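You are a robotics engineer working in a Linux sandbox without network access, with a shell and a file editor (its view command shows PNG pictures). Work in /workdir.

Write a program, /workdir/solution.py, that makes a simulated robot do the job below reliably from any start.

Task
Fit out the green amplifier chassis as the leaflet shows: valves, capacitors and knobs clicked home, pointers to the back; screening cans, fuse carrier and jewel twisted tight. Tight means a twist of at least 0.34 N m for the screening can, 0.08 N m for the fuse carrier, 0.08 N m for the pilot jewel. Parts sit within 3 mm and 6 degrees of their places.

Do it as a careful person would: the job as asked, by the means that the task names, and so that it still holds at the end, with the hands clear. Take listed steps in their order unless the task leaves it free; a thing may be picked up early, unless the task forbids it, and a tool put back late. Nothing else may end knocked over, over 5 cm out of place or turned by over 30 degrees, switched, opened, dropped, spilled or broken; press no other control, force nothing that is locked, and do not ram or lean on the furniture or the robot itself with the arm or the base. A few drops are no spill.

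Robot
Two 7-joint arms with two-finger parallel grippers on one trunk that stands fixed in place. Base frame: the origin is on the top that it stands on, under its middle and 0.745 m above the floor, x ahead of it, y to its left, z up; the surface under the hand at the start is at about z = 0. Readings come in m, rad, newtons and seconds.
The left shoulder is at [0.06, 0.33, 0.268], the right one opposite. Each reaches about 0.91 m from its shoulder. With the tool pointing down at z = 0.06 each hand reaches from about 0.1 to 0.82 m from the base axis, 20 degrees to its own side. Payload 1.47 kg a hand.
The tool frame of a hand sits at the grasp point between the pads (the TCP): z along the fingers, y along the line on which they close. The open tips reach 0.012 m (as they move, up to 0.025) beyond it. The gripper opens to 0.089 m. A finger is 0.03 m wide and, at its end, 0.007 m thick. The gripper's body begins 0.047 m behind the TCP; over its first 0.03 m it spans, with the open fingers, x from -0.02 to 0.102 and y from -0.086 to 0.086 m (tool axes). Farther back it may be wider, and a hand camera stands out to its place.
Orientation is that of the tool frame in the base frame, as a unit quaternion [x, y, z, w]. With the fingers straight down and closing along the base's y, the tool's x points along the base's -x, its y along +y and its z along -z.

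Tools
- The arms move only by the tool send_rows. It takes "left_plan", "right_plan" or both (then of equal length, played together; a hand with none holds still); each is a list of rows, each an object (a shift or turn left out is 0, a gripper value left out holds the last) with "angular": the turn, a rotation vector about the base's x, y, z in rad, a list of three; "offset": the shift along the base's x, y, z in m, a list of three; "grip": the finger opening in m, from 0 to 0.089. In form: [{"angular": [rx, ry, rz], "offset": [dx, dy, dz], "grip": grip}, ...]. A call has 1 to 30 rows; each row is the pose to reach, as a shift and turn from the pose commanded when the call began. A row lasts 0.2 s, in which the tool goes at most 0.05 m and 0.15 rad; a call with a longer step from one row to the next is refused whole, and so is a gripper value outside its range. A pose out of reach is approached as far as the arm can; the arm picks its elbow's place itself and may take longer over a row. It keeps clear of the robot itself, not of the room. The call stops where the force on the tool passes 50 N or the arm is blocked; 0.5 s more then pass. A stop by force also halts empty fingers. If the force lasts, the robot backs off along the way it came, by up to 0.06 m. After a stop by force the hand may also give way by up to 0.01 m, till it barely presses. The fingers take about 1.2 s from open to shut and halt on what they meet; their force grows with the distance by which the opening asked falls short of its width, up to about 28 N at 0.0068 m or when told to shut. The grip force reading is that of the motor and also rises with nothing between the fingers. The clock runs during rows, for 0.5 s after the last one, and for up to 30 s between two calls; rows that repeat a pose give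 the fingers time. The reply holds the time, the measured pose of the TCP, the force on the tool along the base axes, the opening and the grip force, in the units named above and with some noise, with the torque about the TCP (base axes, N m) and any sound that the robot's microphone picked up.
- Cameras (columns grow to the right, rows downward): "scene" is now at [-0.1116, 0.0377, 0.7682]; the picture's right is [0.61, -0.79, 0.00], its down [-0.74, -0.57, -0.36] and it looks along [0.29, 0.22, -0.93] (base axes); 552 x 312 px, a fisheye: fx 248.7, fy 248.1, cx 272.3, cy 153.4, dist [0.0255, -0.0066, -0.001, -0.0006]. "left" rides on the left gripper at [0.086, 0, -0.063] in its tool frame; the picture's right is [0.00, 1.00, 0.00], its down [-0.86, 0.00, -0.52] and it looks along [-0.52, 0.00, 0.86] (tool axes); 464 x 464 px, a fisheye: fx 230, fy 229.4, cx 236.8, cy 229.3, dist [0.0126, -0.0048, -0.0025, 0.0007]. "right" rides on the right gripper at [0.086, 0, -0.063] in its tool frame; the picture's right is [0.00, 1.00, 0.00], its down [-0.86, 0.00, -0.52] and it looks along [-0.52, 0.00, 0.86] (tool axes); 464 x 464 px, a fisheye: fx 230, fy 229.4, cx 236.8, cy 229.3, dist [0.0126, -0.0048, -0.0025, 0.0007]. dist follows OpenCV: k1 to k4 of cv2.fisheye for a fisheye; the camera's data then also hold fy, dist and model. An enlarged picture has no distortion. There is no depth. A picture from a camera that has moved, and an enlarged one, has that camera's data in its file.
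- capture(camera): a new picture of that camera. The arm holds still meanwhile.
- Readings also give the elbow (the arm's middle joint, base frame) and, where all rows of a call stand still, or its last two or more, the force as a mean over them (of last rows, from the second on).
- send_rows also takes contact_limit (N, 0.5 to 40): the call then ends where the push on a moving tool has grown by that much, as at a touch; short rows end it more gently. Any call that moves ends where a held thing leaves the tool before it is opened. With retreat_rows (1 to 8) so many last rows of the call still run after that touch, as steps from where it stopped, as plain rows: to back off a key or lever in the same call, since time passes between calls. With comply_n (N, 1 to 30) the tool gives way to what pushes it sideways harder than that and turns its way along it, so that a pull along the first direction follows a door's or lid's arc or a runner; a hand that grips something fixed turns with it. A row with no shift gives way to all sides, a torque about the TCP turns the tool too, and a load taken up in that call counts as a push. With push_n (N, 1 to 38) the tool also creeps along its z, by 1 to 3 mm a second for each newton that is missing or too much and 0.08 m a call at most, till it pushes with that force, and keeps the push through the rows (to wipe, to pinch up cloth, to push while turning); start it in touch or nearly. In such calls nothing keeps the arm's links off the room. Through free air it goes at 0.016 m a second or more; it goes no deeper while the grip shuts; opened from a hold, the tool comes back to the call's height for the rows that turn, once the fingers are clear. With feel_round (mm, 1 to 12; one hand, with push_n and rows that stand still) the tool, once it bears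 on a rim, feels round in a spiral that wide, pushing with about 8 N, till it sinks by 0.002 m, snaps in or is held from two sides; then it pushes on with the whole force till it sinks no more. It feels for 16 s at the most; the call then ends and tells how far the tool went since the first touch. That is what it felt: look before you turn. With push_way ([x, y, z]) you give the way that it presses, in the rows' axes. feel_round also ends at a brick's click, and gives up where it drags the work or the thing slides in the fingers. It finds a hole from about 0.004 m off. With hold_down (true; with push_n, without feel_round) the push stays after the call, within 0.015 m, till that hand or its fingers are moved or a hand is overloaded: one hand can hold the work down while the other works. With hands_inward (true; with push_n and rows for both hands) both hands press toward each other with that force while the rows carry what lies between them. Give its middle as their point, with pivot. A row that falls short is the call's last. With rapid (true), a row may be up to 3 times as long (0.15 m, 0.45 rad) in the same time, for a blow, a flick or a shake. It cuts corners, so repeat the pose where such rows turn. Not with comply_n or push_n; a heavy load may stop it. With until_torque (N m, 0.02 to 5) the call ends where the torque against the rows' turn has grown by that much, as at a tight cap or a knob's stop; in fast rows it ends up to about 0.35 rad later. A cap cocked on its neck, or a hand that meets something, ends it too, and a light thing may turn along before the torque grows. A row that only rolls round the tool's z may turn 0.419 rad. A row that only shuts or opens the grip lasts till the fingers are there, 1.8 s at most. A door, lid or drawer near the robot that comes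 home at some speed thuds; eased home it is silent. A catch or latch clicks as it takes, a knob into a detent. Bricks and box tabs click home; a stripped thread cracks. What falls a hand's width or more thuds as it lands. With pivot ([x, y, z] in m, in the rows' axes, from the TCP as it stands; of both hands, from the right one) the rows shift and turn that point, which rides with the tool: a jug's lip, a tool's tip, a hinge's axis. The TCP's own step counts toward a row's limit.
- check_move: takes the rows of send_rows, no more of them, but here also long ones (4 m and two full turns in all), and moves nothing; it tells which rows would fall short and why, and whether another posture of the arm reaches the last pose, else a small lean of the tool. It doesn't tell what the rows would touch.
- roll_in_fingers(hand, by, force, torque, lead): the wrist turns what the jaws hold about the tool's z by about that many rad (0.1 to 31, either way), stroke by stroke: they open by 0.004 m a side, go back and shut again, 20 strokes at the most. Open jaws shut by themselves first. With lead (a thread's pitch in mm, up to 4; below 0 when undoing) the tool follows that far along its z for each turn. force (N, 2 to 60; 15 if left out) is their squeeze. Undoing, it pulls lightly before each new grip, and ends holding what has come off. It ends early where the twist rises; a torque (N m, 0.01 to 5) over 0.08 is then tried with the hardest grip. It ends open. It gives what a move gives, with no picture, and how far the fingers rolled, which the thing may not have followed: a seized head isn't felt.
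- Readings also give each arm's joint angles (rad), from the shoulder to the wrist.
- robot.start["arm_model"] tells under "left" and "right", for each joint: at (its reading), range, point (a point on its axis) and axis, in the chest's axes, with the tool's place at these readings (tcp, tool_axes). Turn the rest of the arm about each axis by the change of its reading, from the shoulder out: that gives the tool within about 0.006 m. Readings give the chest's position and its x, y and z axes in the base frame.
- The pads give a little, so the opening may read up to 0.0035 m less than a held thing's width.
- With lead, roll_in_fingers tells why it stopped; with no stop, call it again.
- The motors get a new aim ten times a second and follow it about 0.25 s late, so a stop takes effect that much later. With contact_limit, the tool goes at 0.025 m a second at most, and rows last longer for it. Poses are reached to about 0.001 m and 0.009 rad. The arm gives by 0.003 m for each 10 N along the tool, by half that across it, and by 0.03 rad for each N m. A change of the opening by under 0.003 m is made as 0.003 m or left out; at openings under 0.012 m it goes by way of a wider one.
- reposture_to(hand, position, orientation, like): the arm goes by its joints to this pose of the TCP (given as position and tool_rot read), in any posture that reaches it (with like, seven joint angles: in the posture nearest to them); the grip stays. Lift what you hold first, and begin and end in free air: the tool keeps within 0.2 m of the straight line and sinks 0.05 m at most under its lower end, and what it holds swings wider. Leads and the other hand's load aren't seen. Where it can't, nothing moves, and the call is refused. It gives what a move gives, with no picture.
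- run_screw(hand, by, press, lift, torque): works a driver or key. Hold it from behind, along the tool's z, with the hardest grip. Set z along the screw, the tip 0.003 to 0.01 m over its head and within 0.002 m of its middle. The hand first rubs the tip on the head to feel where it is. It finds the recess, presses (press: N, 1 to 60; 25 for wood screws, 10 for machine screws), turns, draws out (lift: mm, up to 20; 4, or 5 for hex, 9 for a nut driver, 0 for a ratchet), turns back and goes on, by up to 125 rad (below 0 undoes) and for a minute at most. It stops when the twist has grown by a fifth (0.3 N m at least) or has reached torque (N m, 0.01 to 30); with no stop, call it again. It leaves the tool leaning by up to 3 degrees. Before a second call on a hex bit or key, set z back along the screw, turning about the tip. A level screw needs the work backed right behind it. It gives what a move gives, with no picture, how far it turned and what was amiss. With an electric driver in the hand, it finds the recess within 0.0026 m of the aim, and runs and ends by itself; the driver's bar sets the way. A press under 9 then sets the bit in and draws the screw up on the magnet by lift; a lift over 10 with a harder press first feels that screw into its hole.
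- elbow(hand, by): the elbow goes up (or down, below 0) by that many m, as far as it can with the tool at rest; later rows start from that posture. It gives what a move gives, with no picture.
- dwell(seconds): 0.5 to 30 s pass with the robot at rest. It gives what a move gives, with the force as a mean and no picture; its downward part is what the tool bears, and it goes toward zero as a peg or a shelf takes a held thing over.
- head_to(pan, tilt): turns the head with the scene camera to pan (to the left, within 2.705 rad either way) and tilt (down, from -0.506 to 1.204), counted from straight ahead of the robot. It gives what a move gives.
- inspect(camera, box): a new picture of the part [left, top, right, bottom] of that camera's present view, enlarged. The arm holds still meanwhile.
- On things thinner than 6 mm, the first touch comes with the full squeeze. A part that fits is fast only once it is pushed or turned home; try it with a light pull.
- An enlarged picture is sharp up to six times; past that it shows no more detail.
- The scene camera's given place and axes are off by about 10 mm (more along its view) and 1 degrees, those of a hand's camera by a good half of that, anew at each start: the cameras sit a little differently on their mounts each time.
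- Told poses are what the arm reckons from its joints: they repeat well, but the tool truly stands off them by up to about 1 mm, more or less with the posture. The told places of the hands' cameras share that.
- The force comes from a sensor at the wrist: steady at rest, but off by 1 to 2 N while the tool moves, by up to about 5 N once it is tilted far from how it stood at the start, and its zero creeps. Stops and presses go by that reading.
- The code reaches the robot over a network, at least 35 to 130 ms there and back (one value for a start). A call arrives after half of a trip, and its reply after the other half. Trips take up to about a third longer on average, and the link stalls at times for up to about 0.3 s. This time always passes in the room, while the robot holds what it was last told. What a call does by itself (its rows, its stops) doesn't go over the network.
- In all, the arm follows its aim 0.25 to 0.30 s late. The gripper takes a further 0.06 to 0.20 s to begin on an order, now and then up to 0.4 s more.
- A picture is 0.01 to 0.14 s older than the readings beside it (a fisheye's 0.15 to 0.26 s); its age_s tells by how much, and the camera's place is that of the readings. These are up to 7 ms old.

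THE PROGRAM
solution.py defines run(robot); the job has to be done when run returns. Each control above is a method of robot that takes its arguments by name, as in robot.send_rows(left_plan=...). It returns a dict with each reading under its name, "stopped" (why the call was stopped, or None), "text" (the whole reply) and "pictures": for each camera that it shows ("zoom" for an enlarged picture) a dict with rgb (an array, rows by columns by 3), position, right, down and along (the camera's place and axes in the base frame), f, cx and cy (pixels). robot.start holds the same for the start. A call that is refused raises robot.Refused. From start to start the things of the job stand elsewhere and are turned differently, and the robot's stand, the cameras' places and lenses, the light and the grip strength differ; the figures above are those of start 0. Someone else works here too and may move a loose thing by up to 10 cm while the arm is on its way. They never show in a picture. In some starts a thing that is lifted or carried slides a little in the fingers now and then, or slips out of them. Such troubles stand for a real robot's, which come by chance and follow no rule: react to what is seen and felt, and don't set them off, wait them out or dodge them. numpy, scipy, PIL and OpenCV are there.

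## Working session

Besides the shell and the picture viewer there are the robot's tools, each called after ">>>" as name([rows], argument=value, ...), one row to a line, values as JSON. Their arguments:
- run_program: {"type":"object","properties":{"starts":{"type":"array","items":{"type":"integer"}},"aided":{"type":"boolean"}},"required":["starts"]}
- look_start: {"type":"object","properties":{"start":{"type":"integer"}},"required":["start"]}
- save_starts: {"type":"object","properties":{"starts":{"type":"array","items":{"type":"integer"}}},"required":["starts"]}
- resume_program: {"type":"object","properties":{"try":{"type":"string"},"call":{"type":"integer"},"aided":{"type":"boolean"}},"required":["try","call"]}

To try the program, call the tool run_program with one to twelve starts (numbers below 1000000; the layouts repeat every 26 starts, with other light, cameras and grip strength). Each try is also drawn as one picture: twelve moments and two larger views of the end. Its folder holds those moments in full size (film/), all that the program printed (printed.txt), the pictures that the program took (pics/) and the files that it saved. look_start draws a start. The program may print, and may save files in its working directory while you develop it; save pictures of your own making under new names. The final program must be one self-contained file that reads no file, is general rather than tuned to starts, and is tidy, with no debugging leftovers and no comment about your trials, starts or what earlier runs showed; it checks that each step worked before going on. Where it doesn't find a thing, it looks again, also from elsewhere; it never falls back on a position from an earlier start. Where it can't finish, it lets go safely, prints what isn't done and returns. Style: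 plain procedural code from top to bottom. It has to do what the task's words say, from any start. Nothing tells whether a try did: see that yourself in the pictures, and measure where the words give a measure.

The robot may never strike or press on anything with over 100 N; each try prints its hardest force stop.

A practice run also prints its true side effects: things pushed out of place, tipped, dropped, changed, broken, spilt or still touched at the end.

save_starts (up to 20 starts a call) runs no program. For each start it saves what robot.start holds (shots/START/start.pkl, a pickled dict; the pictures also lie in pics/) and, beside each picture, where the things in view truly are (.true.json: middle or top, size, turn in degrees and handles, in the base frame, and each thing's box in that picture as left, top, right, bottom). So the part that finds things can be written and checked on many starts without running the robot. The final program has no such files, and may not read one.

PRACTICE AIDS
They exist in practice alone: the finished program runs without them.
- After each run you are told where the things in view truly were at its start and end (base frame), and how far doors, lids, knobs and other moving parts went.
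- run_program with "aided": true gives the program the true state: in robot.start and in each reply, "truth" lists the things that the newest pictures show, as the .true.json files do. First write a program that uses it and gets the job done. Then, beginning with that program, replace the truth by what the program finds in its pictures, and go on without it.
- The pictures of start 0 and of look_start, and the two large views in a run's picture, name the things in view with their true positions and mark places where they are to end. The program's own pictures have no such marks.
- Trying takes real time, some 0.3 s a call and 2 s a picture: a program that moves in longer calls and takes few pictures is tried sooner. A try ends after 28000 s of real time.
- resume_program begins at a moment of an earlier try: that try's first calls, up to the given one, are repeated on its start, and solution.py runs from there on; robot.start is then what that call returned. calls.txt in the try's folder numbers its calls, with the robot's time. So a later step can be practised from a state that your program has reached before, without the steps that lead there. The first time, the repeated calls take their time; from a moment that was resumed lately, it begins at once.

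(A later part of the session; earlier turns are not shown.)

```bash
cd /workdir; cat dev/src/h_vision.py
```

```text
# ---------------------------------------------------------------- seeing the parts

# The looks of a pixel are its brightness, its red and its blue against its green, and its contrast
# with its neighbours, all as logarithms after balancing the picture. Each entry is mean and spread.
GROUNDS = {
    'table': ((4.80, -0.03, -0.04, -3.8), (0.20, 0.020, 0.025, 0.45)),
    'board': ((4.86, 0.19, -0.24, -3.8), (0.20, 0.022, 0.045, 0.50)),
    'rack': ((5.03, 0.23, -0.46, -3.6), (0.22, 0.040, 0.085, 0.55)),
    'label': ((5.05, 0.07, -0.22, -3.2), (0.25, 0.035, 0.050, 1.00)),
    'block': ((5.05, 0.23, -0.40, -3.6), (0.22, 0.040, 0.085, 0.55)),
    'chassis': ((4.30, -0.20, -0.18, -3.5), (0.25, 0.070, 0.070, 0.60)),
}
MATERIALS = {
    'cream': ((5.02, 0.07, -0.19, -2.5), (0.30, 0.040, 0.055, 0.9)),
    'line': ((4.30, 0.07, -0.12, -0.7), (0.40, 0.040, 0.050, 0.5)),
    'black': ((3.62, 0.05, -0.04, -2.2), (0.33, 0.045, 0.045, 1.0)),
    'metal': ((5.02, 0.02, -0.06, -2.6), (0.27, 0.035, 0.040, 0.8)),
    'hollow': ((4.45, 0.04, -0.10, -2.4), (0.35, 0.055, 0.060, 0.8)),
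    'disc': ((5.00, 0.10, -0.11, -2.8), (0.30, 0.080, 0.085, 1.0)),
    'glass': ((4.72, 0.09, -0.15, -1.9), (0.28, 0.085, 0.115, 0.6)),
    'pins': ((4.50, 0.05, -0.12, -1.2), (0.60, 0.060, 0.075, 0.6)),
    'red': ((4.23, 1.25, -0.11, -1.9), (0.25, 0.250, 0.080, 1.0)),
    'brown': ((4.20, 0.64, -0.43, -3.0), (0.25, 0.120, 0.120, 0.9)),
    'blue': ((4.35, -0.33, 0.42, -3.2), (0.22, 0.110, 0.100, 0.8)),
}
ANYTHING = ((4.6, 0.05, -0.1, -2.6), (0.7, 0.22, 0.22, 1.2))


def pierce(eye, rays, solid):
    """How far each ray runs until it enters the solid; infinite where it misses it."""
    middle, axes, half = solid
    start, along = (eye - middle) @ axes, rays @ axes + 1e-12
    ends = (-half[[0, -2, -1]] - start) / along, (half[[0, -2, -1]] - start) / along
    near, far = np.minimum(*ends).max(-1), np.maximum(*ends).min(-1)
    if len(half) == 2:
        a, b = (along[..., :2] ** 2).sum(-1), along[..., :2] @ start[:2]
        root = np.sqrt((b * b - a * (start[:2] @ start[:2] - half[0] ** 2)).clip(0))
        near, far = np.maximum(near, (-b - root) / a), np.minimum(far, (root - b) / a)
    return np.where((near < far) & (near > 0), near, np.inf)


def rays_of(view, pixels):
    flat = (pixels - vec(view['cx'], view['cy'])) / view['f']
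    return unit(np.concatenate([flat, np.ones(flat.shape[:-1] + (1,))], -1) @ view['axes'].T)


def gripper_solids(hand):
    """The fingers and the palm, as far as the hand's own camera sees them."""
    (position, axes), half = pose_of(hand), gap_of(hand) / 2
    tip = fingertip(2 * half)
    boxes = [((0, 0, -0.085), (0.03, 0.09, 0.04))]
    for s in (1, -1):
        boxes += [((0, s * (half + 0.008), tip - 0.025), (0.0155, 0.008, 0.0255)),
                  ((0, s * (half + 0.03), -0.04), (0.018, 0.028, 0.03))]
    return [(position + axes @ middle, axes, vec(*size)) for middle, size in boxes]


def fit_of(looks, model, doubt):
    """The logarithm of how well the looks suit a model, with room for outliers and for overexposure."""
    mean, spread = np.float32(model)
    spread, ones = spread + doubt, np.ones(4, np.float32)
    return -5 * np.log1p(((looks - mean) / spread) ** 2 @ ones / 6) - np.log(spread) @ ones


def blur(image, sigma):
    return cv2.GaussianBlur(np.float32(image), (0, 0), sigma)


def grounds_in(view, gripper):
    """A coarse map of the view: the distance to the fixed thing in each pixel, and which ground it is."""
    rays = rays_of(view, np.dstack(np.meshgrid(*[(np.arange(100) + 0.5) * len(view['rgb']) / 100 - 0.5] * 2)))
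    depth, ground = -view['eye'][2] / rays[..., 2].clip(None, -0.01), np.zeros((100, 100), int)
    others = [solid for part in PARTS if part.get('fitted') for solid in part_solids(part)]
    for name, solid in [*BENCH['solids'].items(), *enumerate(others + gripper)]:
        run = pierce(view['eye'], rays, solid)
        ground[run < depth] = list(GROUNDS).index(name) if name in GROUNDS else -1
        depth = np.minimum(depth, run)
    x, y, _ = in_bench(view['eye'] + depth[..., None] * rays).transpose(2, 0, 1)
    return depth, np.where((y > -370) & (np.abs(x) < 700), ground, -1)


def balance(looks, ground, step):
    """The smooth offset by which light and camera shift the looks of the known grounds."""
    off = (cv2.resize(looks, (100, 100), interpolation=cv2.INTER_AREA) - np.float32(list(GROUNDS.values()))[ground, 0])
    weight = (ground >= 0) / (1 + np.exp(3 * off[..., 3]))
    if weight.sum() < 20:
        return 0
    local = whole = np.median(off[weight > 0.5 * weight.max()], 0)
    for _ in range(3):
        trust = weight / (1 + (((off - local) / (0.3, 0.03, 0.04, 0.6)) ** 2).sum(-1)) ** 2
        sigma = 0.018 / step / len(looks) * 100
        local = (blur(off * trust[..., None], sigma) + 0.004 * whole) / (blur(trust, sigma)[..., None] + 0.004)
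    return cv2.resize(np.float32(local * (1, 1, 1, 0)), looks.shape[:2])


def study(picture, point, half, step):
    """The picture redrawn to face the point at step metres a pixel, with each material's evidence."""
    count, reach = int(half / step), np.linalg.norm(point - picture['eye'])
    view = dict(eye=picture['eye'], axes=frame(point - picture['eye'], picture['axes'][:, 0]), f=reach / step,
                cx=count, cy=count, step=step)
    source = project(picture, grid(point, view['axes'], count * step, step))
    view['rgb'], size = sample(picture['rgb'], source), (2 * count + 1,) * 2
    inside = ((source > 3) & (source < len(picture['rgb']) - 4)).all(-1)
    depth, ground = grounds_in(view, picture['gripper'])
    ground[cv2.resize(np.float32(inside), (100, 100), interpolation=cv2.INTER_AREA) < 0.99] = -1
    logs = np.log(blur(view['rgb'], 0.8) + 8)
    down, right = np.gradient(blur(logs, 0.0003 / step) * np.float32(MM / step), axis=(0, 1))
    slope = np.sqrt((right ** 2 + down ** 2).mean(-1))
    looks = np.dstack([logs.mean(-1), logs[..., 0] - logs[..., 1], logs[..., 2] - logs[..., 1],
                       np.log(blur(slope, 0.0007 / step) + 0.01)])
    looks -= balance(looks, ground, step)
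    blown = np.float32(view['rgb'].max(-1, keepdims=True) >= 250)
    ground = cv2.resize(ground, size, interpolation=cv2.INTER_NEAREST)
    plain = fit_of(looks, ANYTHING, 0) - 2.5 * (ground >= 0)
    for k, model in enumerate(GROUNDS.values()):
        near = cv2.dilate(np.uint8(ground == k), np.ones((int(0.008 / step),) * 2)) > 0
        plain[near] = np.maximum(plain[near], fit_of(looks[near], model, blown[near] * np.float32([0, 0.04, 0.02, 0])))
    most = np.where(ground < 0, 0.5, 3) * inside
    doubt = blown * np.float32([0.15, 0.07, 0.08, 0.5])
    evidence = {name: np.float32((fit_of(looks, model, doubt) - plain).clip(-3 * inside, most))
                for name, model in MATERIALS.items()}
    evidence['mirror'] = evidence[None] = np.zeros(size, np.float32)
    noise = np.percentile(slope[inside], 25).clip(0.008, 0.04) if inside.any() else 0.04
    edges = np.dstack([(right ** 2 - down ** 2).mean(-1), 2 * (right * down).mean(-1)])
    edges *= (inside / (slope ** 2 + (4 * noise) ** 2))[..., None]
    return dict(view, logs=logs, looks=looks, evidence=evidence, noise=noise, edges=edges, ground=ground,
                depth=cv2.resize(depth, size, interpolation=cv2.INTER_NEAREST) * inside)


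def paint(view, part, size, scale=1.0, shift=0.0):
    """An image with the number of the part's piece seen in each pixel, or -1; and the pieces' pixels."""
    pieces = [corners for _, corners in SHAPES[part['kind']]]
    level = (view['eye'] - part['at']) @ part['axes'][:, 2]
    pixels = [np.float32(project(view, part['at'] + corners @ part['axes'].T) * scale + shift) for corners in pieces]
    image = np.full((size, size), -1, np.int8)
    for k in np.argsort([-abs(np.clip(level, c[:, 2].min(), c[:, 2].max()) - level) for c in pieces]):
        cv2.fillConvexPoly(image, np.int32(np.round(cv2.convexHull(pixels[k]) * 16)), int(k), shift=4)
    return image, pixels


def on_floor(view, kind, ray, axes, floor=None):
    """The part, turned like this, where the ray through its middle lets it rest."""
    height = -corners_of(placed(kind, np.zeros(3), axes))[:, 2].min()
    if floor is None:
        floor = floor_under(view['eye'] + ray * (height + 0.006 - view['eye'][2]) / ray[2])
    return placed(kind, view['eye'] + ray * (height + floor - view['eye'][2]) / ray[2], axes)


def search(view, kind, point, reach, step, turns, most):
    """The likeliest poses, at most so many, of a part that rests within reach of the point."""
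    scale, margin = view['step'] / step, int(0.62 * height_of(kind) / step) + int(0.008 / step)
    source = project(view, point) + grid(np.zeros(2), np.eye(2), margin + int(reach / step), 1) / scale
    colours = [view['evidence'][material] for material, _ in SHAPES[kind]]
    colours = np.dstack(colours + [np.max(colours, 0).clip(0)])
    colours, edges = [sample(cv2.blur(image, (round(1 / scale),) * 2), source) for image in (colours, view['edges'])]
    maps = []
    for axes in turns:
        part = on_floor(view, kind, unit(point - view['eye']), axes)
        pieces = paint(view, part, 2 * margin + 1, scale, margin - project(view, point) * scale)[0]
        down, right = np.gradient(blur(pieces >= 0, 0.8))
        rim = np.dstack([right ** 2 - down ** 2, 2 * right * down]) / (np.hypot(right, down)[..., None] + 1e-3)
        inner = np.float32(pieces[..., None] == np.arange(colours.shape[-1]))
        inner[..., -1] = -1.0 * (blur(pieces >= 0, 0.003 / step) > 0.08) * (pieces < 0)
        maps.append(cv2.matchTemplate(colours, inner, cv2.TM_CCORR) * (step / MM) ** 2
                    + cv2.matchTemplate(edges, rim, cv2.TM_CCORR) * 20 * step / MM)
    maps, found = np.array(maps), []
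    while len(found) < most and maps.max() > 0:
        k, v, u = np.unravel_index(maps.argmax(), maps.shape)
        found.append(dict(on_floor(view, kind, rays_of(view, source[v + margin, u + margin]), turns[k]),
                          score=maps.max()))
        sides = [0, 2] if kind == 'knob' else [2]
        alike = ((np.array(turns) * turns[k]).sum(1)[:, sides] > 0.6).all(1) | (reach > 0.05)
        near = int(0.45 * height_of(kind) / step) + 2
        maps[alike, max(v - near, 0):v + near + 1, max(u - near, 0):u + near + 1] = 0
    return found


def leanings(view, part):
    """The pose itself, and the ways in which a long part may lean on the board's edge near there."""
    axis, middle, poses = part['axes'][:, 2], middle_of(part), [part]
    low, high = (floor_under(middle + side * 0.6 * height_of(part['kind']) * axis) for side in (-1, 1))
    if abs(axis[2]) < 0.5 and abs(high - low) > 0.005:
        poses += [on_floor(view, part['kind'], unit(middle - view['eye']),
                           turn(np.cross(axis, UP) * lean * np.sign(high - low)) @ part['axes'], min(low, high))
                  for lean in (0.19, 0.32)]
    return poses


def outline(view, part):
    """Points on the part's visible edges, the edges' normals, and the evidence for an edge along these."""
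    image, pixels = paint(view, part, len(view['rgb']))
    materials = [material for material, _ in SHAPES[part['kind']]] + [None]
    points, normals, pieces = [], [], []
    for k, (_, corners) in enumerate(SHAPES[part['kind']]):
        loop = cv2.convexHull(pixels[k], returnPoints=False)[:, 0]
        loop = np.r_[loop, loop[0]]
        sides = np.diff(pixels[k][loop], axis=0)
        length = np.r_[0, np.linalg.norm(sides, axis=1).cumsum()]
        at = np.arange(0.5, length[-1], 0.0012 / view['step'])
        points.append(np.transpose([np.interp(at, length, values) for values in corners[loop].T]))
        normals.append(unit(sides[np.searchsorted(length, at) - 1, ::-1] * (1, -1)))
        pieces += [k] * len(at)
    points, normals = part['at'] + np.vstack(points) @ part['axes'].T, np.vstack(normals)
    on = project(view, points)
    probes = np.int32(np.round([on - 1.6 * normals, on + 1.6 * normals, on])).clip(0, len(image) - 1)
    inner, outer = image[probes[:2, :, 1], probes[:2, :, 0]]
    run = np.linalg.norm(points - view['eye'], axis=1)
    keep = (inner == pieces) & (outer != inner) & (run < view['depth'][probes[2, :, 1], probes[2, :, 0]] + 0.004)
    points, normals, on, inner, outer = points[keep], normals[keep], on[keep], inner[keep], outer[keep]
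    if len(points) < 10:
        return None
    lines = on[:, None] + normals[:, None] * ALONG[:, None] * MM / view['step']
    across = normals[:, None, ::-1] * (1, -1) * 0.0004 / view['step']
    logs = sum(sample(view['logs'], lines + k * across) for k in (-2, -1, 0, 1, 2)) / 5
    contrast = np.sqrt((np.gradient(logs, ALONG, axis=1) ** 2).mean(-1)) / view['noise']
    edge = 0.7 * contrast ** 2 / (contrast ** 2 + 3 ** 2) + 0.15 * np.log1p(contrast / 5)
    evidence = np.array([sample(view['evidence'][material], lines) for material in materials])
    lead = (evidence[inner, np.arange(len(inner))] - evidence[outer, np.arange(len(inner))]).clip(-3, 3)
    region = 0.25 * (lead.cumsum(1) - lead / 2)
    return points, normals, edge, 4 * edge + 0.6 * (region - region.max(1, keepdims=True)).clip(-5)


ALONG = np.arange(-20, 21) * 0.25           # mm across an edge


def refine(views, part, slack, windows=(2.5, 1.2, 0.6, 0.35), axes=np.eye(3)):
    """Move the part until its edges lie on those in the views. slack says how far its shift and its turn
    (along and about these axes) may stray from the pose given."""
    both = np.kron(np.eye(2), axes)
    firm, total = both @ np.diag(1 / np.square(slack)) @ both.T, np.zeros(6)
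    for window in windows:
        slopes, scores, middle = [], [], middle_of(part)
        for view in views:
            seen = outline(view, part)
            if seen is not None:
                points, normals, _, score = seen
                moved = project(view, points[:, None] + 1e-4 * np.eye(3)) - project(view, points)[:, None]
                slope = (moved * normals[:, None]).sum(-1) / 1e-4 * view['step'] / MM
                slopes.append(np.c_[slope, np.cross(points - middle, slope)])
                scores.append(score)
        if not slopes:
            break
        slope, chance, change = np.vstack(slopes), np.exp(np.vstack(scores)), np.zeros(6)
        for _ in range(8):
            weight = chance * np.exp(-0.5 * ((ALONG - (slope @ change)[:, None]) / window) ** 2)
            mass = weight.sum(1) + 1e-9
            trust = mass / (mass + 8 * window / 0.25) / (3 * (0.3 + window) ** 2)
            offset = weight @ ALONG / mass
            change = np.linalg.solve(slope.T * trust @ slope + firm, slope.T @ (trust * offset) - firm @ total)
        total += change
        part = dict(part, **placed(part['kind'], middle + change[:3], turn(change[3:]) @ part['axes']))
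    return part


def rate(views, part):
    """How well the part in this pose suits the views: its evidence in all, and per area and per edge."""
    area = colour = length = sharp = 1e-6
    for view in views:
        image, seen = paint(view, part, len(view['rgb']))[0], outline(view, part)
        if seen is not None:
            image[view['depth'] < np.linalg.norm(middle_of(part) - view['eye']) - 0.03] = -1
            for k, (material, _) in enumerate(SHAPES[part['kind']]):
                colour += view['evidence'][material][image == k].sum() * (view['step'] / MM) ** 2
            area += (image >= 0).sum() * (view['step'] / MM) ** 2
            length += len(seen[2])
            sharp += seen[2][:, np.abs(ALONG) < 0.3].max(1).clip(0, 1).sum()
    return dict(part, score=colour + 25 * (sharp - 0.45 * length), colour=colour / area, sharp=sharp / length)
```

```bash
cd /workdir; cat dev/src/i_plan.py dev/src/j_stock.py
```

```text
# ---------------------------------------------------------------- planning

ZONES = {                                   # mm: the stretch of a part's axis that the pads may hold
    'knob': (7, 21), 'jewel': (0, 14), 'fuse': (18, 31), 'capacitor': (2, 69), 'small valve': (10, 48),
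    'can': (0, 69), 'black valve': (42, 78), 'brown valve': (42, 78),
}
SEATED = {                                  # bench mm: the height of a fitted part's underside
    'knob': 65, 'jewel': 65, 'fuse': 64, 'capacitor': 63, 'small valve': 70, 'can': 64, 'black valve': 64,
    'brown valve': 64,
}
FOOTED = ('black valve', 'brown valve')
LET_GO = 0.009                              # how much wider than a part the fingers open to release it


def wary_balls(gap):
    """The gripper with a margin: a slight one at the fingers and a wider one behind them."""
    balls = hand_balls(gap)
    balls[:, 3] += np.where(balls[:, 2] > -0.025, 0.0012, 0.005)
    return balls


def room_for(positions, axes, balls, solids):
    """The clearance of balls in the tool frame, for tool poses."""
    return clearance(positions[..., None, :] + balls[:, :3] @ np.swapaxes(axes, -1, -2), balls[:, 3], solids, 0.015)


def in_tool(part, position, axes):
    return {'kind': part['kind'], 'at': (part['at'] - position) @ axes, 'axes': axes.T @ part['axes']}


def in_base(held, position, axes):
    return {'kind': held['kind'], 'at': position + axes @ held['at'], 'axes': axes @ held['axes']}


def tool_for(held, part):
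    """The tool pose that puts the held part into this pose."""
    axes = part['axes'] @ held['axes'].T
    return part['at'] - axes @ held['at'], axes


def holds_of(part, rough):
    """The stretches by which the pads can hold the part. Each has a frame, its ends along that frame's z,
    whether the part is wider below it, the spins about z at which the fingers may close, and a cost."""
    kind, at, axes = part['kind'], part['at'], part['axes']
    if abs(axes[2, 2]) > 0.8:
        spins = np.arange(0, 24, 6 if kind == 'knob' else 1) * np.pi / 12
    else:
        rolls = np.arange(-4, 5) * 0.15 if rough > 1 else np.arange(-2, 3) * 0.2
        spins = np.arctan2(axes[2, 1], axes[2, 0]) + np.r_[rolls, rolls + np.pi]
    holds = [(at, axes, *ZONES[kind], kind in ('knob', *FOOTED) and axes[2, 2] > -0.8, spins, 0)]
    if rough and kind in FOOTED:
        holds.append((at, axes, 14, 40, False, spins, 0.2))
    elif rough > 1 and abs(axes[2, 2]) < 0.5 and kind != 'small valve':
        holds.append((middle_of(part), frame(axes[:, 2], UP)[:, [1, 2, 0]], -3, 3, False, (0, np.pi), 0))
    return holds


def pad_places(low, high, ledge, lean, least):
    """Where the fingertips may lie, across and along a stretch, for a tool that is this far off a straight
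    grip from its top; and what each place costs."""
    along, beyond = (a.reshape(-1, 1) for a in np.meshgrid(np.arange(low - 12, high + 12, 2),
                                                           (-9, -7, -5, -3, -1.5, 0, 1.5, 3, 6, 9)))
    line, sin, cos = np.arange(-20, 110), np.sin(lean), np.cos(lean)
    across = beyond * np.sign(round(sin, 3))
    depth = np.minimum(15 - np.abs(across * cos - (line - along) * sin),
                       19 - np.abs(across * sin + (line - along) * cos - 19))
    grasp = (depth / 3).clip(0, 1) * ((line >= low) & (line <= high))
    length = grasp.sum(1) + 1e-6
    cost = 8 / length + 0.008 * np.abs(grasp @ line / length - (low + 2 * high) / 3) + 0.01 * np.abs(beyond[:, 0] - 6 * abs(sin))
    good = (length >= least) & ~(ledge & ((depth > 0) & (line < low)).any(1))
    return across[good, 0] * MM, along[good, 0] * MM, cost[good]


def grips_of(part, leans, rough, skew=0):
    """The ways to take a part that leave the gripper room, one for each direction of the tool, with the
    places that the tool may take. With a skew the closing fingers turn the part by that angle."""
    aligned, grips = placed(part['kind'], middle_of(part), about_z(skew) @ part['axes']), []
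    for at, own, low, high, ledge, spins, more in holds_of(aligned, rough):
        corners = (corners_of(aligned) - at) @ own
        corners = corners[(corners[:, 2] >= low * MM) | (not ledge)]
        for lean in leans:
            across, along, costs = pad_places(low, high, ledge, lean, 2.5 if rough > 1 else 6)
            for spin in spins:
                spun, reach = own @ about_z(spin), corners @ about_z(spin)[:, 1]
                axes, width = spun @ about_y(np.pi - lean), np.ptp(reach)
                if axes[2, 2] < -0.4 and len(costs):
                    tips = np.c_[across, np.full(len(along), reach.min() + width / 2), along]
                    grips.append({'part': aligned, 'axes': axes, 'width': width, 'skew': abs(skew), 'costs': costs,
                                  'positions': at + tips @ spun.T - fingertip(width) * axes[:, 2],
                                  'cost': more + 2 * max(0, axes[2, 2] + 0.72) + 1.2 * abs(axes[2, 1]) + 2 * abs(skew)})
    return grips


def clear_places(grip, part, solids):
    """The places of a grip at which the fingers have room, open and shut: cost, position and opening."""
    shut, options = room_for(grip['positions'], grip['axes'], wary_balls(grip['width']), solids), {}
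    free = np.flatnonzero(shut > 0)
    for wider, more in ((0.006, 0.6), (0.016, 0)) if len(free) else ():
        gap = min(0.089, grip['width'] + wider + 0.04 * grip['skew'])
        room = room_for(grip['positions'][free], grip['axes'], wary_balls(gap), solids + part_solids(part))
        for k, least in zip(free, np.minimum(shut[free], room)):
            if least > 0:
                options[k] = (grip['costs'][k] + more - 80 * min(least, 0.003), grip['positions'][k], gap)
    return sorted(options.values(), key=lambda option: option[0])


def way_in(hand, position, axes, balls, solids, backs, carried=np.zeros((0, 4))):
    """The posture from which the tool can slide to a pose, the step back to there, and the cost; or None."""
    joints, cost = best_posture(hand, position, axes, balls[:3], solids, 0.008, joints_of(hand))
    for back in backs if joints is not None else ():
        start = follow(hand, joints, position + back, axes)
        if (start is not None and arm_room(hand, start[None], np.vstack([balls, carried]), solids)[0] > 0.006
                and room_for(position + np.linspace(0, 1, 12)[:, None] * back, axes, balls, solids).min() > 0):
            return {'position': position, 'axes': axes, 'joints': start, 'back': back, 'cost': 0.3 * cost}
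    return None


def way_to_put(hand, held, width, goals, solids):
    """The best way to bring the held part down into one of the goal poses, or None."""
    if not goals:
        return None
    positions, axes = (np.array(values) for values in zip(*[tool_for(held, goal) for goal in goals]))
    balls = np.vstack([wary_balls(width), wary_balls(min(0.089, width + LET_GO))])
    room = room_for(positions, axes, balls, solids)
    costs, ways = vec(*[goal['cost'] for goal in goals]) - 80 * room.clip(None, 0.01), []
    for k in [k for k in np.argsort(costs) if room[k] > 0][:60]:
        if len(ways) >= 4 and costs[k] > min(way['cost'] for way in ways):
            break
        way = way_in(hand, positions[k], axes[k], balls, solids, np.outer((0.03, 0.05, 0.08, 0.11), UP), part_balls(held))
        if way:
            ways.append(dict(way, goal=goals[k], cost=way['cost'] + costs[k]))
    return min(ways, key=lambda way: way['cost'], default=None)


def seats(held, place):
    """The poses that the held part may have in its place. A knob must be held by the flats of its bar."""
    kind, yaws = held['kind'], np.arange(24) * np.pi / 12
    if kind == 'knob':
        yaws = [BENCH['yaw'] + np.pi / 2] if abs(held['axes'][1, 1]) > 0.99 else []
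    return [{'kind': kind, 'at': on_bench(*place[:2], SEATED[kind]), 'axes': about_z(yaw), 'cost': 0} for yaw in yaws]


def free_spots(hand, part):
    """A few roomy, level spots within easy reach, where the part can be put down."""
    spots = grid(on_bench(0, -70, 0), BENCH['axes'], (0.46, 0.2), 0.02).reshape(-1, 3)
    spots[:, 2] = [floor_under(spot) for spot in spots]
    x, y, _ = in_bench(spots).T
    x0, x1, y0, y1 = BOXES['board'][:4]
    to_edge = np.abs(np.max([x0 - x, x - x1, y0 - y, y - y1], 0)) * MM
    room = np.min([distance(spots + 0.012 * UP, solid) for solid in obstacles(hand, [part, 'board'])], 0)
    cost = (4 * np.abs(np.linalg.norm((spots - SHOULDER[hand])[:, :2], axis=1) - 0.42) - 15 * room.clip(None, 0.11)
            + 0.7 * np.linalg.norm(spots - part['at'], axis=1) + 0.2 * RANDOM.random(len(spots)))
    cost[(room < 0.05) | (to_edge < (0.03 if height_of(part['kind']) < 0.04 else 0.05))] = np.inf
    found = []
    while len(found) < 4 and np.isfinite(cost.min()):
        found.append((spots[cost.argmin()], cost.min()))
        cost[np.linalg.norm(spots - found[-1][0], axis=1) < 0.07] = np.inf
    return [(spot, cost - found[0][1]) for spot, cost in found]


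def rests(hand, held, width, spots):
    """Poses in which the held part may be let go so that it is easier to fit: standing, if it can stand,
    or lying with its top towards the arm."""
    kind, goals, balls = held['kind'], [], np.vstack([wary_balls(width), wary_balls(min(0.089, width + LET_GO))])
    lean = np.arctan2(-held['axes'][0, 2], -held['axes'][2, 2])
    if abs(held['axes'][1, 2]) > 0.7:
        pitches = {0: 2, 0.4: 2, -0.4: 2}
    else:
        pitches = {np.sign(lean) * np.pi / 2 - lean: 2}
        if kind in ('knob', 'jewel', 'capacitor', 'can'):
            pitches[-lean] = 0
        if kind == 'knob':
            pitches.update({np.sign(lean) * tilt - lean: 1.2 * tilt for tilt in (0.15, 0.3, 0.45)})
    for pitch, cost in pitches.items():
        tool = about_y(np.pi + pitch)
        level = in_base(held, np.zeros(3), tool)
        lowest = corners_of(level)[:, 2].min()
        drop = max(0, lowest - (balls[:, :3] @ tool[2] - balls[:, 3]).min() + 0.0002)
        if tool[2, 2] > -0.45 or drop > (0.007 if kind == 'knob' or cost else 0):
            continue
        for yaw in np.arange(16) * np.pi / 8:
            axes = about_z(yaw) @ level['axes']
            for spot, more in spots:
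                facing = axes[:, 2] @ unit((SHOULDER[hand] - spot) * (1, 1, 0)) if axes[2, 2] < 0.7 else 1
                if facing > -0.2:
                    goals.append(dict(placed(kind, spot + (middle_of(level)[2] - lowest + drop) * UP, axes),
                                      cost=cost + more + 150 * drop + 0.5 * (1 - facing) + 2 * max(0, tool[2, 2] + 0.72)))
    return goals


def plan(hand, part, grips, goals_for):
    """The best of the grips from which the part can be brought into one of its goal poses, or None."""
    solids, puts, plans = obstacles(hand, [part]), {}, []
    telling = [0, 2] if part['kind'] == 'knob' else [2]
    for grip in sorted(grips, key=lambda grip: grip['cost'] + grip['costs'].min()):
        axes, middling = grip['axes'], grip['positions'][grip['costs'].argmin()]
        if len(plans) >= 8:
            break
        if not len(postures(hand, middling + 0.02 * unit(SHOULDER[hand] - middling), axes)):
            continue
        along, misses = -0.07 * axes[:, 2], 0
        backs = [0.07 * unit(UP + unit(along)), along, 0.07 * UP, along * (1, 1, 0.4), 0.045 * UP, along * (0.7, 0.7, 0.3)]
        for cost, position, gap in clear_places(grip, part, solids):
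            held = in_tool(grip['part'], position, axes)
            key = (*np.round(middle_of(held) / 0.003), *np.round(held['axes'][:, telling] * 20).ravel())
            if key in puts and puts[key] is None:
                continue
            pick = way_in(hand, position, axes, wary_balls(gap), solids + part_solids(part), backs)
            if pick:
                puts[key] = way_to_put(hand, held, grip['width'], goals_for(held, grip['width']), solids)
                if puts[key]:
                    plans.append(dict(pick, held=held, width=grip['width'], gap=gap, put=puts[key],
                                      cost=grip['cost'] + cost + pick['cost'] + puts[key]['cost']))
                    break
            misses += not pick
            if misses >= 4:
                break
    return min(plans, key=lambda found: found['cost'], default=None)


def plan_fit(hand, part, place):
    """A grip from which the part can go straight into its place, the straighter the better."""
    most = 22.5 if part['kind'] == 'knob' else 60
    grips = grips_of(part, np.radians(np.arange(-most, most + 1, 7.5)), 0)
    for grip in grips:
        grip['cost'] += 0.8 * np.arccos(min(1, -grip['axes'][:, 2] @ part['axes'][:, 2]))
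    return plan(hand, part, grips, lambda held, width: seats(held, place))


def plan_rest(hand, part):
    """A grip from which the part can be put down better; awkward grips are tried last."""
    spots, near, all_round = free_spots(hand, part), np.arange(-67.5, 68, 7.5), np.arange(-172.5, 181, 7.5)
    for leans, rough, skews in ((near, 1, [0]), (all_round, 1, [0]), (all_round, 2, [0]), (all_round[1::2], 2, (0.3, -0.3, 0.55, -0.55))):
        grips = [grip for skew in skews for grip in grips_of(part, np.radians(leans), rough, skew)]
        found = plan(hand, part, grips, lambda held, width: rests(hand, held, width, spots))
        if found:
            return found
    return None
# ---------------------------------------------------------------- taking stock

LOOKOUTS = [(-400, -130), (-420, 140), (-150, -210), (-150, 160), (100, 160), (130, -190), (370, 130), (370, -130)]
TILE = 125                                  # mm between the middles of the pictures of a search


def loose(kind):
    return [part for part in PARTS if part['kind'] == kind and not part.get('fitted')]


def forget(part):
    PARTS[:] = [other for other in PARTS if other is not part]


def spine_of(part):
    return part['at'] + np.linspace(0.2, 0.8, 5)[:, None] * height_of(part['kind']) * part['axes'][:, 2]


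def collides(part, but=None):
    """Whether this pose runs through a fixed thing or through another part."""
    others = [other for other in PARTS if other is not but]
    solids = [solid for name, solid in BENCH['solids'].items() if name != 'leaflet']
    return (clearance(spine_of(part), 0, solids + [solid for other in others for solid in part_solids(other)]) < 0.001
            or any(clearance(spine_of(other), 0, part_solids(part)) < 0.001 for other in others))


def in_rack(kind, point, reach):
    poses = [{'kind': kind, 'at': on_bench(*hole), 'axes': np.eye(3)} for hole in RACK_HOLES.get(kind, ())]
    return [dict(pose, racked=True) for pose in poses if np.linalg.norm((pose['at'] - point)[:2]) < reach]


def scan(hand, lookout, tiles, side):
    """Pictures of the tiles round a lookout (bench mm), each with its middle; and a wide picture."""
    if not look_at(hand, on_bench(*lookout, 130), 0.245, side):
        return [], None
    pictures = [(zoom(hand, point, 0.125), point) for point in [on_bench(*tile, 15) for tile in tiles]]
    return [pair for pair in pictures if pair[0]], photograph(hand)


def sightings(picture, point):
    """All that may be a missing part in this picture."""
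    view, found = study(picture, point, 0.135, 0.0005), []
    for kind in SHAPES:
        if sum(part['kind'] == kind for part in PARTS) < len(PLACES[kind]):
            poses = [pose for pose in search(view, kind, point, 0.092, 0.002, rest_turns(kind, 24), 4)
                     if pose['score'] > 200]
            found += [rate([view], refine([view], pose, (0.01, 0.01, 0.002, 0.1, 0.1, 0.3))) for pose in poses]
            found += [rate([view], pose) for pose in in_rack(kind, point, 0.092)]
    return [pose for pose in found if pose['colour'] > 0.4 and pose['sharp'] > 0.4 and pose['score'] > 400]


def survey(hand, side):
    """Search the whole bench. The pictures from the back also place the leaflet."""
    tiles = grid(np.zeros(2), np.eye(2), (4 * TILE, 2 * TILE), TILE).reshape(-1, 2)
    nearest = np.linalg.norm(tiles[:, None] - LOOKOUTS, axis=-1).argmin(1)
    pictures, wides = [], []
    for k, lookout in enumerate(LOOKOUTS):
        more, wide = scan(hand, lookout, tiles[nearest == k], side)
        pictures += more
        if wide and abs(lookout[0]) < 200 and lookout[1] > 0:
            wides.append(wide)
    if wides and 'leaflet foot' not in BENCH['solids']:
        find_leaflet(wides)
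    dbg_pictures(pictures, wides)
    return [pose for picture, point in pictures for pose in sightings(picture, point)]


def search_round(hand, point, side):
    """Search the neighbourhood of a point."""
    middle = in_bench(point)[:2]
    tiles = middle + TILE / 2 * np.array([(1, 1), (1, -1), (-1, -1), (-1, 1)])
    return [pose for picture, point in scan(hand, middle, tiles, side)[0] for pose in sightings(picture, point)]


def close_view(hand, part):
    half = 0.065 if height_of(part['kind']) > 0.05 else 0.045
    picture = zoom(hand, middle_of(part), half)
    dbg_keep(picture, 'close', part=dict(part))
    return picture and study(picture, middle_of(part), half, half / 210)


def settled(part):
    """The pose made exact, where it is next to a plain way of resting."""
    kind, middle, axes = part['kind'], middle_of(part), part['axes']
    floors = {floor_under(corner) for corner in corners_of(part)[::3]}
    if abs(axes[2, 2]) > 0.994:
        axis = np.sign(axes[2, 2]) * UP
    elif abs(axes[2, 2]) < 0.06 and kind != 'knob':
        axis = unit(axes[:, 2] * (1, 1, 0)) - 0.022 * UP * (kind in FOOTED)
    else:
        return part
    pose = placed(kind, middle, frame(axis, axes[:, 0]))
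    drop = max(floors) - corners_of(pose)[:, 2].min()
    return dict(part, at=pose['at'] + drop * UP, axes=pose['axes']) if abs(drop) < 0.0025 else part


def best_fit(views, part):
    """The pose near that of the part, and for a valve also the kind, that suits the views best."""
    middle, fits = middle_of(part), []
    for kind in FOOTED if part['kind'] in FOOTED else [part['kind']]:
        poses = [leaning for pose in search(views[0], kind, middle, 0.016, 0.001, rest_turns(kind, 72), 4)
                 for leaning in leanings(views[0], pose)]
        for pose in poses + [placed(kind, middle, part['axes'])]:
            fits.append(rate(views, settled(refine(views, pose, (0.01, 0.01, 0.004, 0.2, 0.2, 0.3)))))
        fits += [rate(views, refine(views, pose, (3e-4, 3e-4, 1e-4, 1e-3, 1e-3, 1e-3))) for pose in in_rack(kind, middle, 0.03)]
    return max(fits, key=lambda fit: fit['score'] * (1.2 if fit.get('racked') else 1))


def way_up_is_sure(views, part):
    """Whether the views tell the two ends of a can or a capacitor apart."""
    if part['kind'] not in ('can', 'capacitor'):
        return True
    middle, axis = middle_of(part), part['axes'][:, 2]
    end_on = [view for view in views if abs(unit(view['eye'] - middle) @ axis) > 0.48]
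    other_way = placed(part['kind'], middle, part['axes'] @ about_y(np.pi))
    return bool(end_on) and rate(end_on, part)['score'] > rate(end_on, other_way)['score'] + 350


def examine(hand, part):
    """Look at a part from close by and from several sides, and note its pose. False if it is not there."""
    views, fit, side = [], part, UP
    for look in range(4):
        if look_at(hand, middle_of(fit), 0.19, side, [part], [view['eye'] for view in views]):
            view = close_view(hand, fit)
            if view:
                views.append(view)
                fit = best_fit(views, fit)
                dbg_fit('examine %d' % look, fit, views)
                good = fit['colour'] > 0.7 and fit['sharp'] > 0.65 and way_up_is_sure(views, fit)
                if len(views) >= 2 and (good or fit['colour'] < 0.3):
                    break
        homeward = unit((on_bench(100, -60, 0) - middle_of(fit)) * (1, 1, 0))
        axis = fit['axes'][:, 2] * (1, 1, 0)
        along = unit(axis) * np.sign(axis @ homeward) if abs(fit['axes'][2, 2]) < 0.7 else homeward
        side = unit(UP + 1.1 * about_z((0, np.pi, 1.2, 0)[look]) @ along)
    if not views or fit['colour'] < 0.5 or fit['sharp'] < 0.55 or collides(fit, part):
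        return False
    part.update(kind=fit['kind'], at=fit['at'], axes=fit['axes'], sure=way_up_is_sure(views, fit), examined=True, real=True)
    return True


def take_stock(hand, candidates=()):
    """Fill the gaps in the set of parts from the candidates, and examine each part whose pose is in doubt."""
    while True:
        for pose in sorted(candidates, key=lambda pose: -pose['score']):
            if sum(part['kind'] == pose['kind'] for part in PARTS) < len(PLACES[pose['kind']]) and not collides(pose):
                PARTS.append({key: pose[key] for key in ('kind', 'at', 'axes')})
        doubtful = [part for part in PARTS if not part.get('examined')]
        if not doubtful:
            return
        part = min(doubtful, key=lambda part: np.linalg.norm(part['at'] - pose_of(hand)[0]))
        kind, middle = part['kind'], middle_of(part)
        candidates = [pose for pose in candidates
                      if pose['kind'] != kind or np.linalg.norm(middle_of(pose) - middle) > 0.015]
        if not examine(hand, part):
            dbg('  not there:', kind, in_bench(middle).round())
            forget(part)
            if part.get('real'):
                candidates += search_round(hand, middle, UP)
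```

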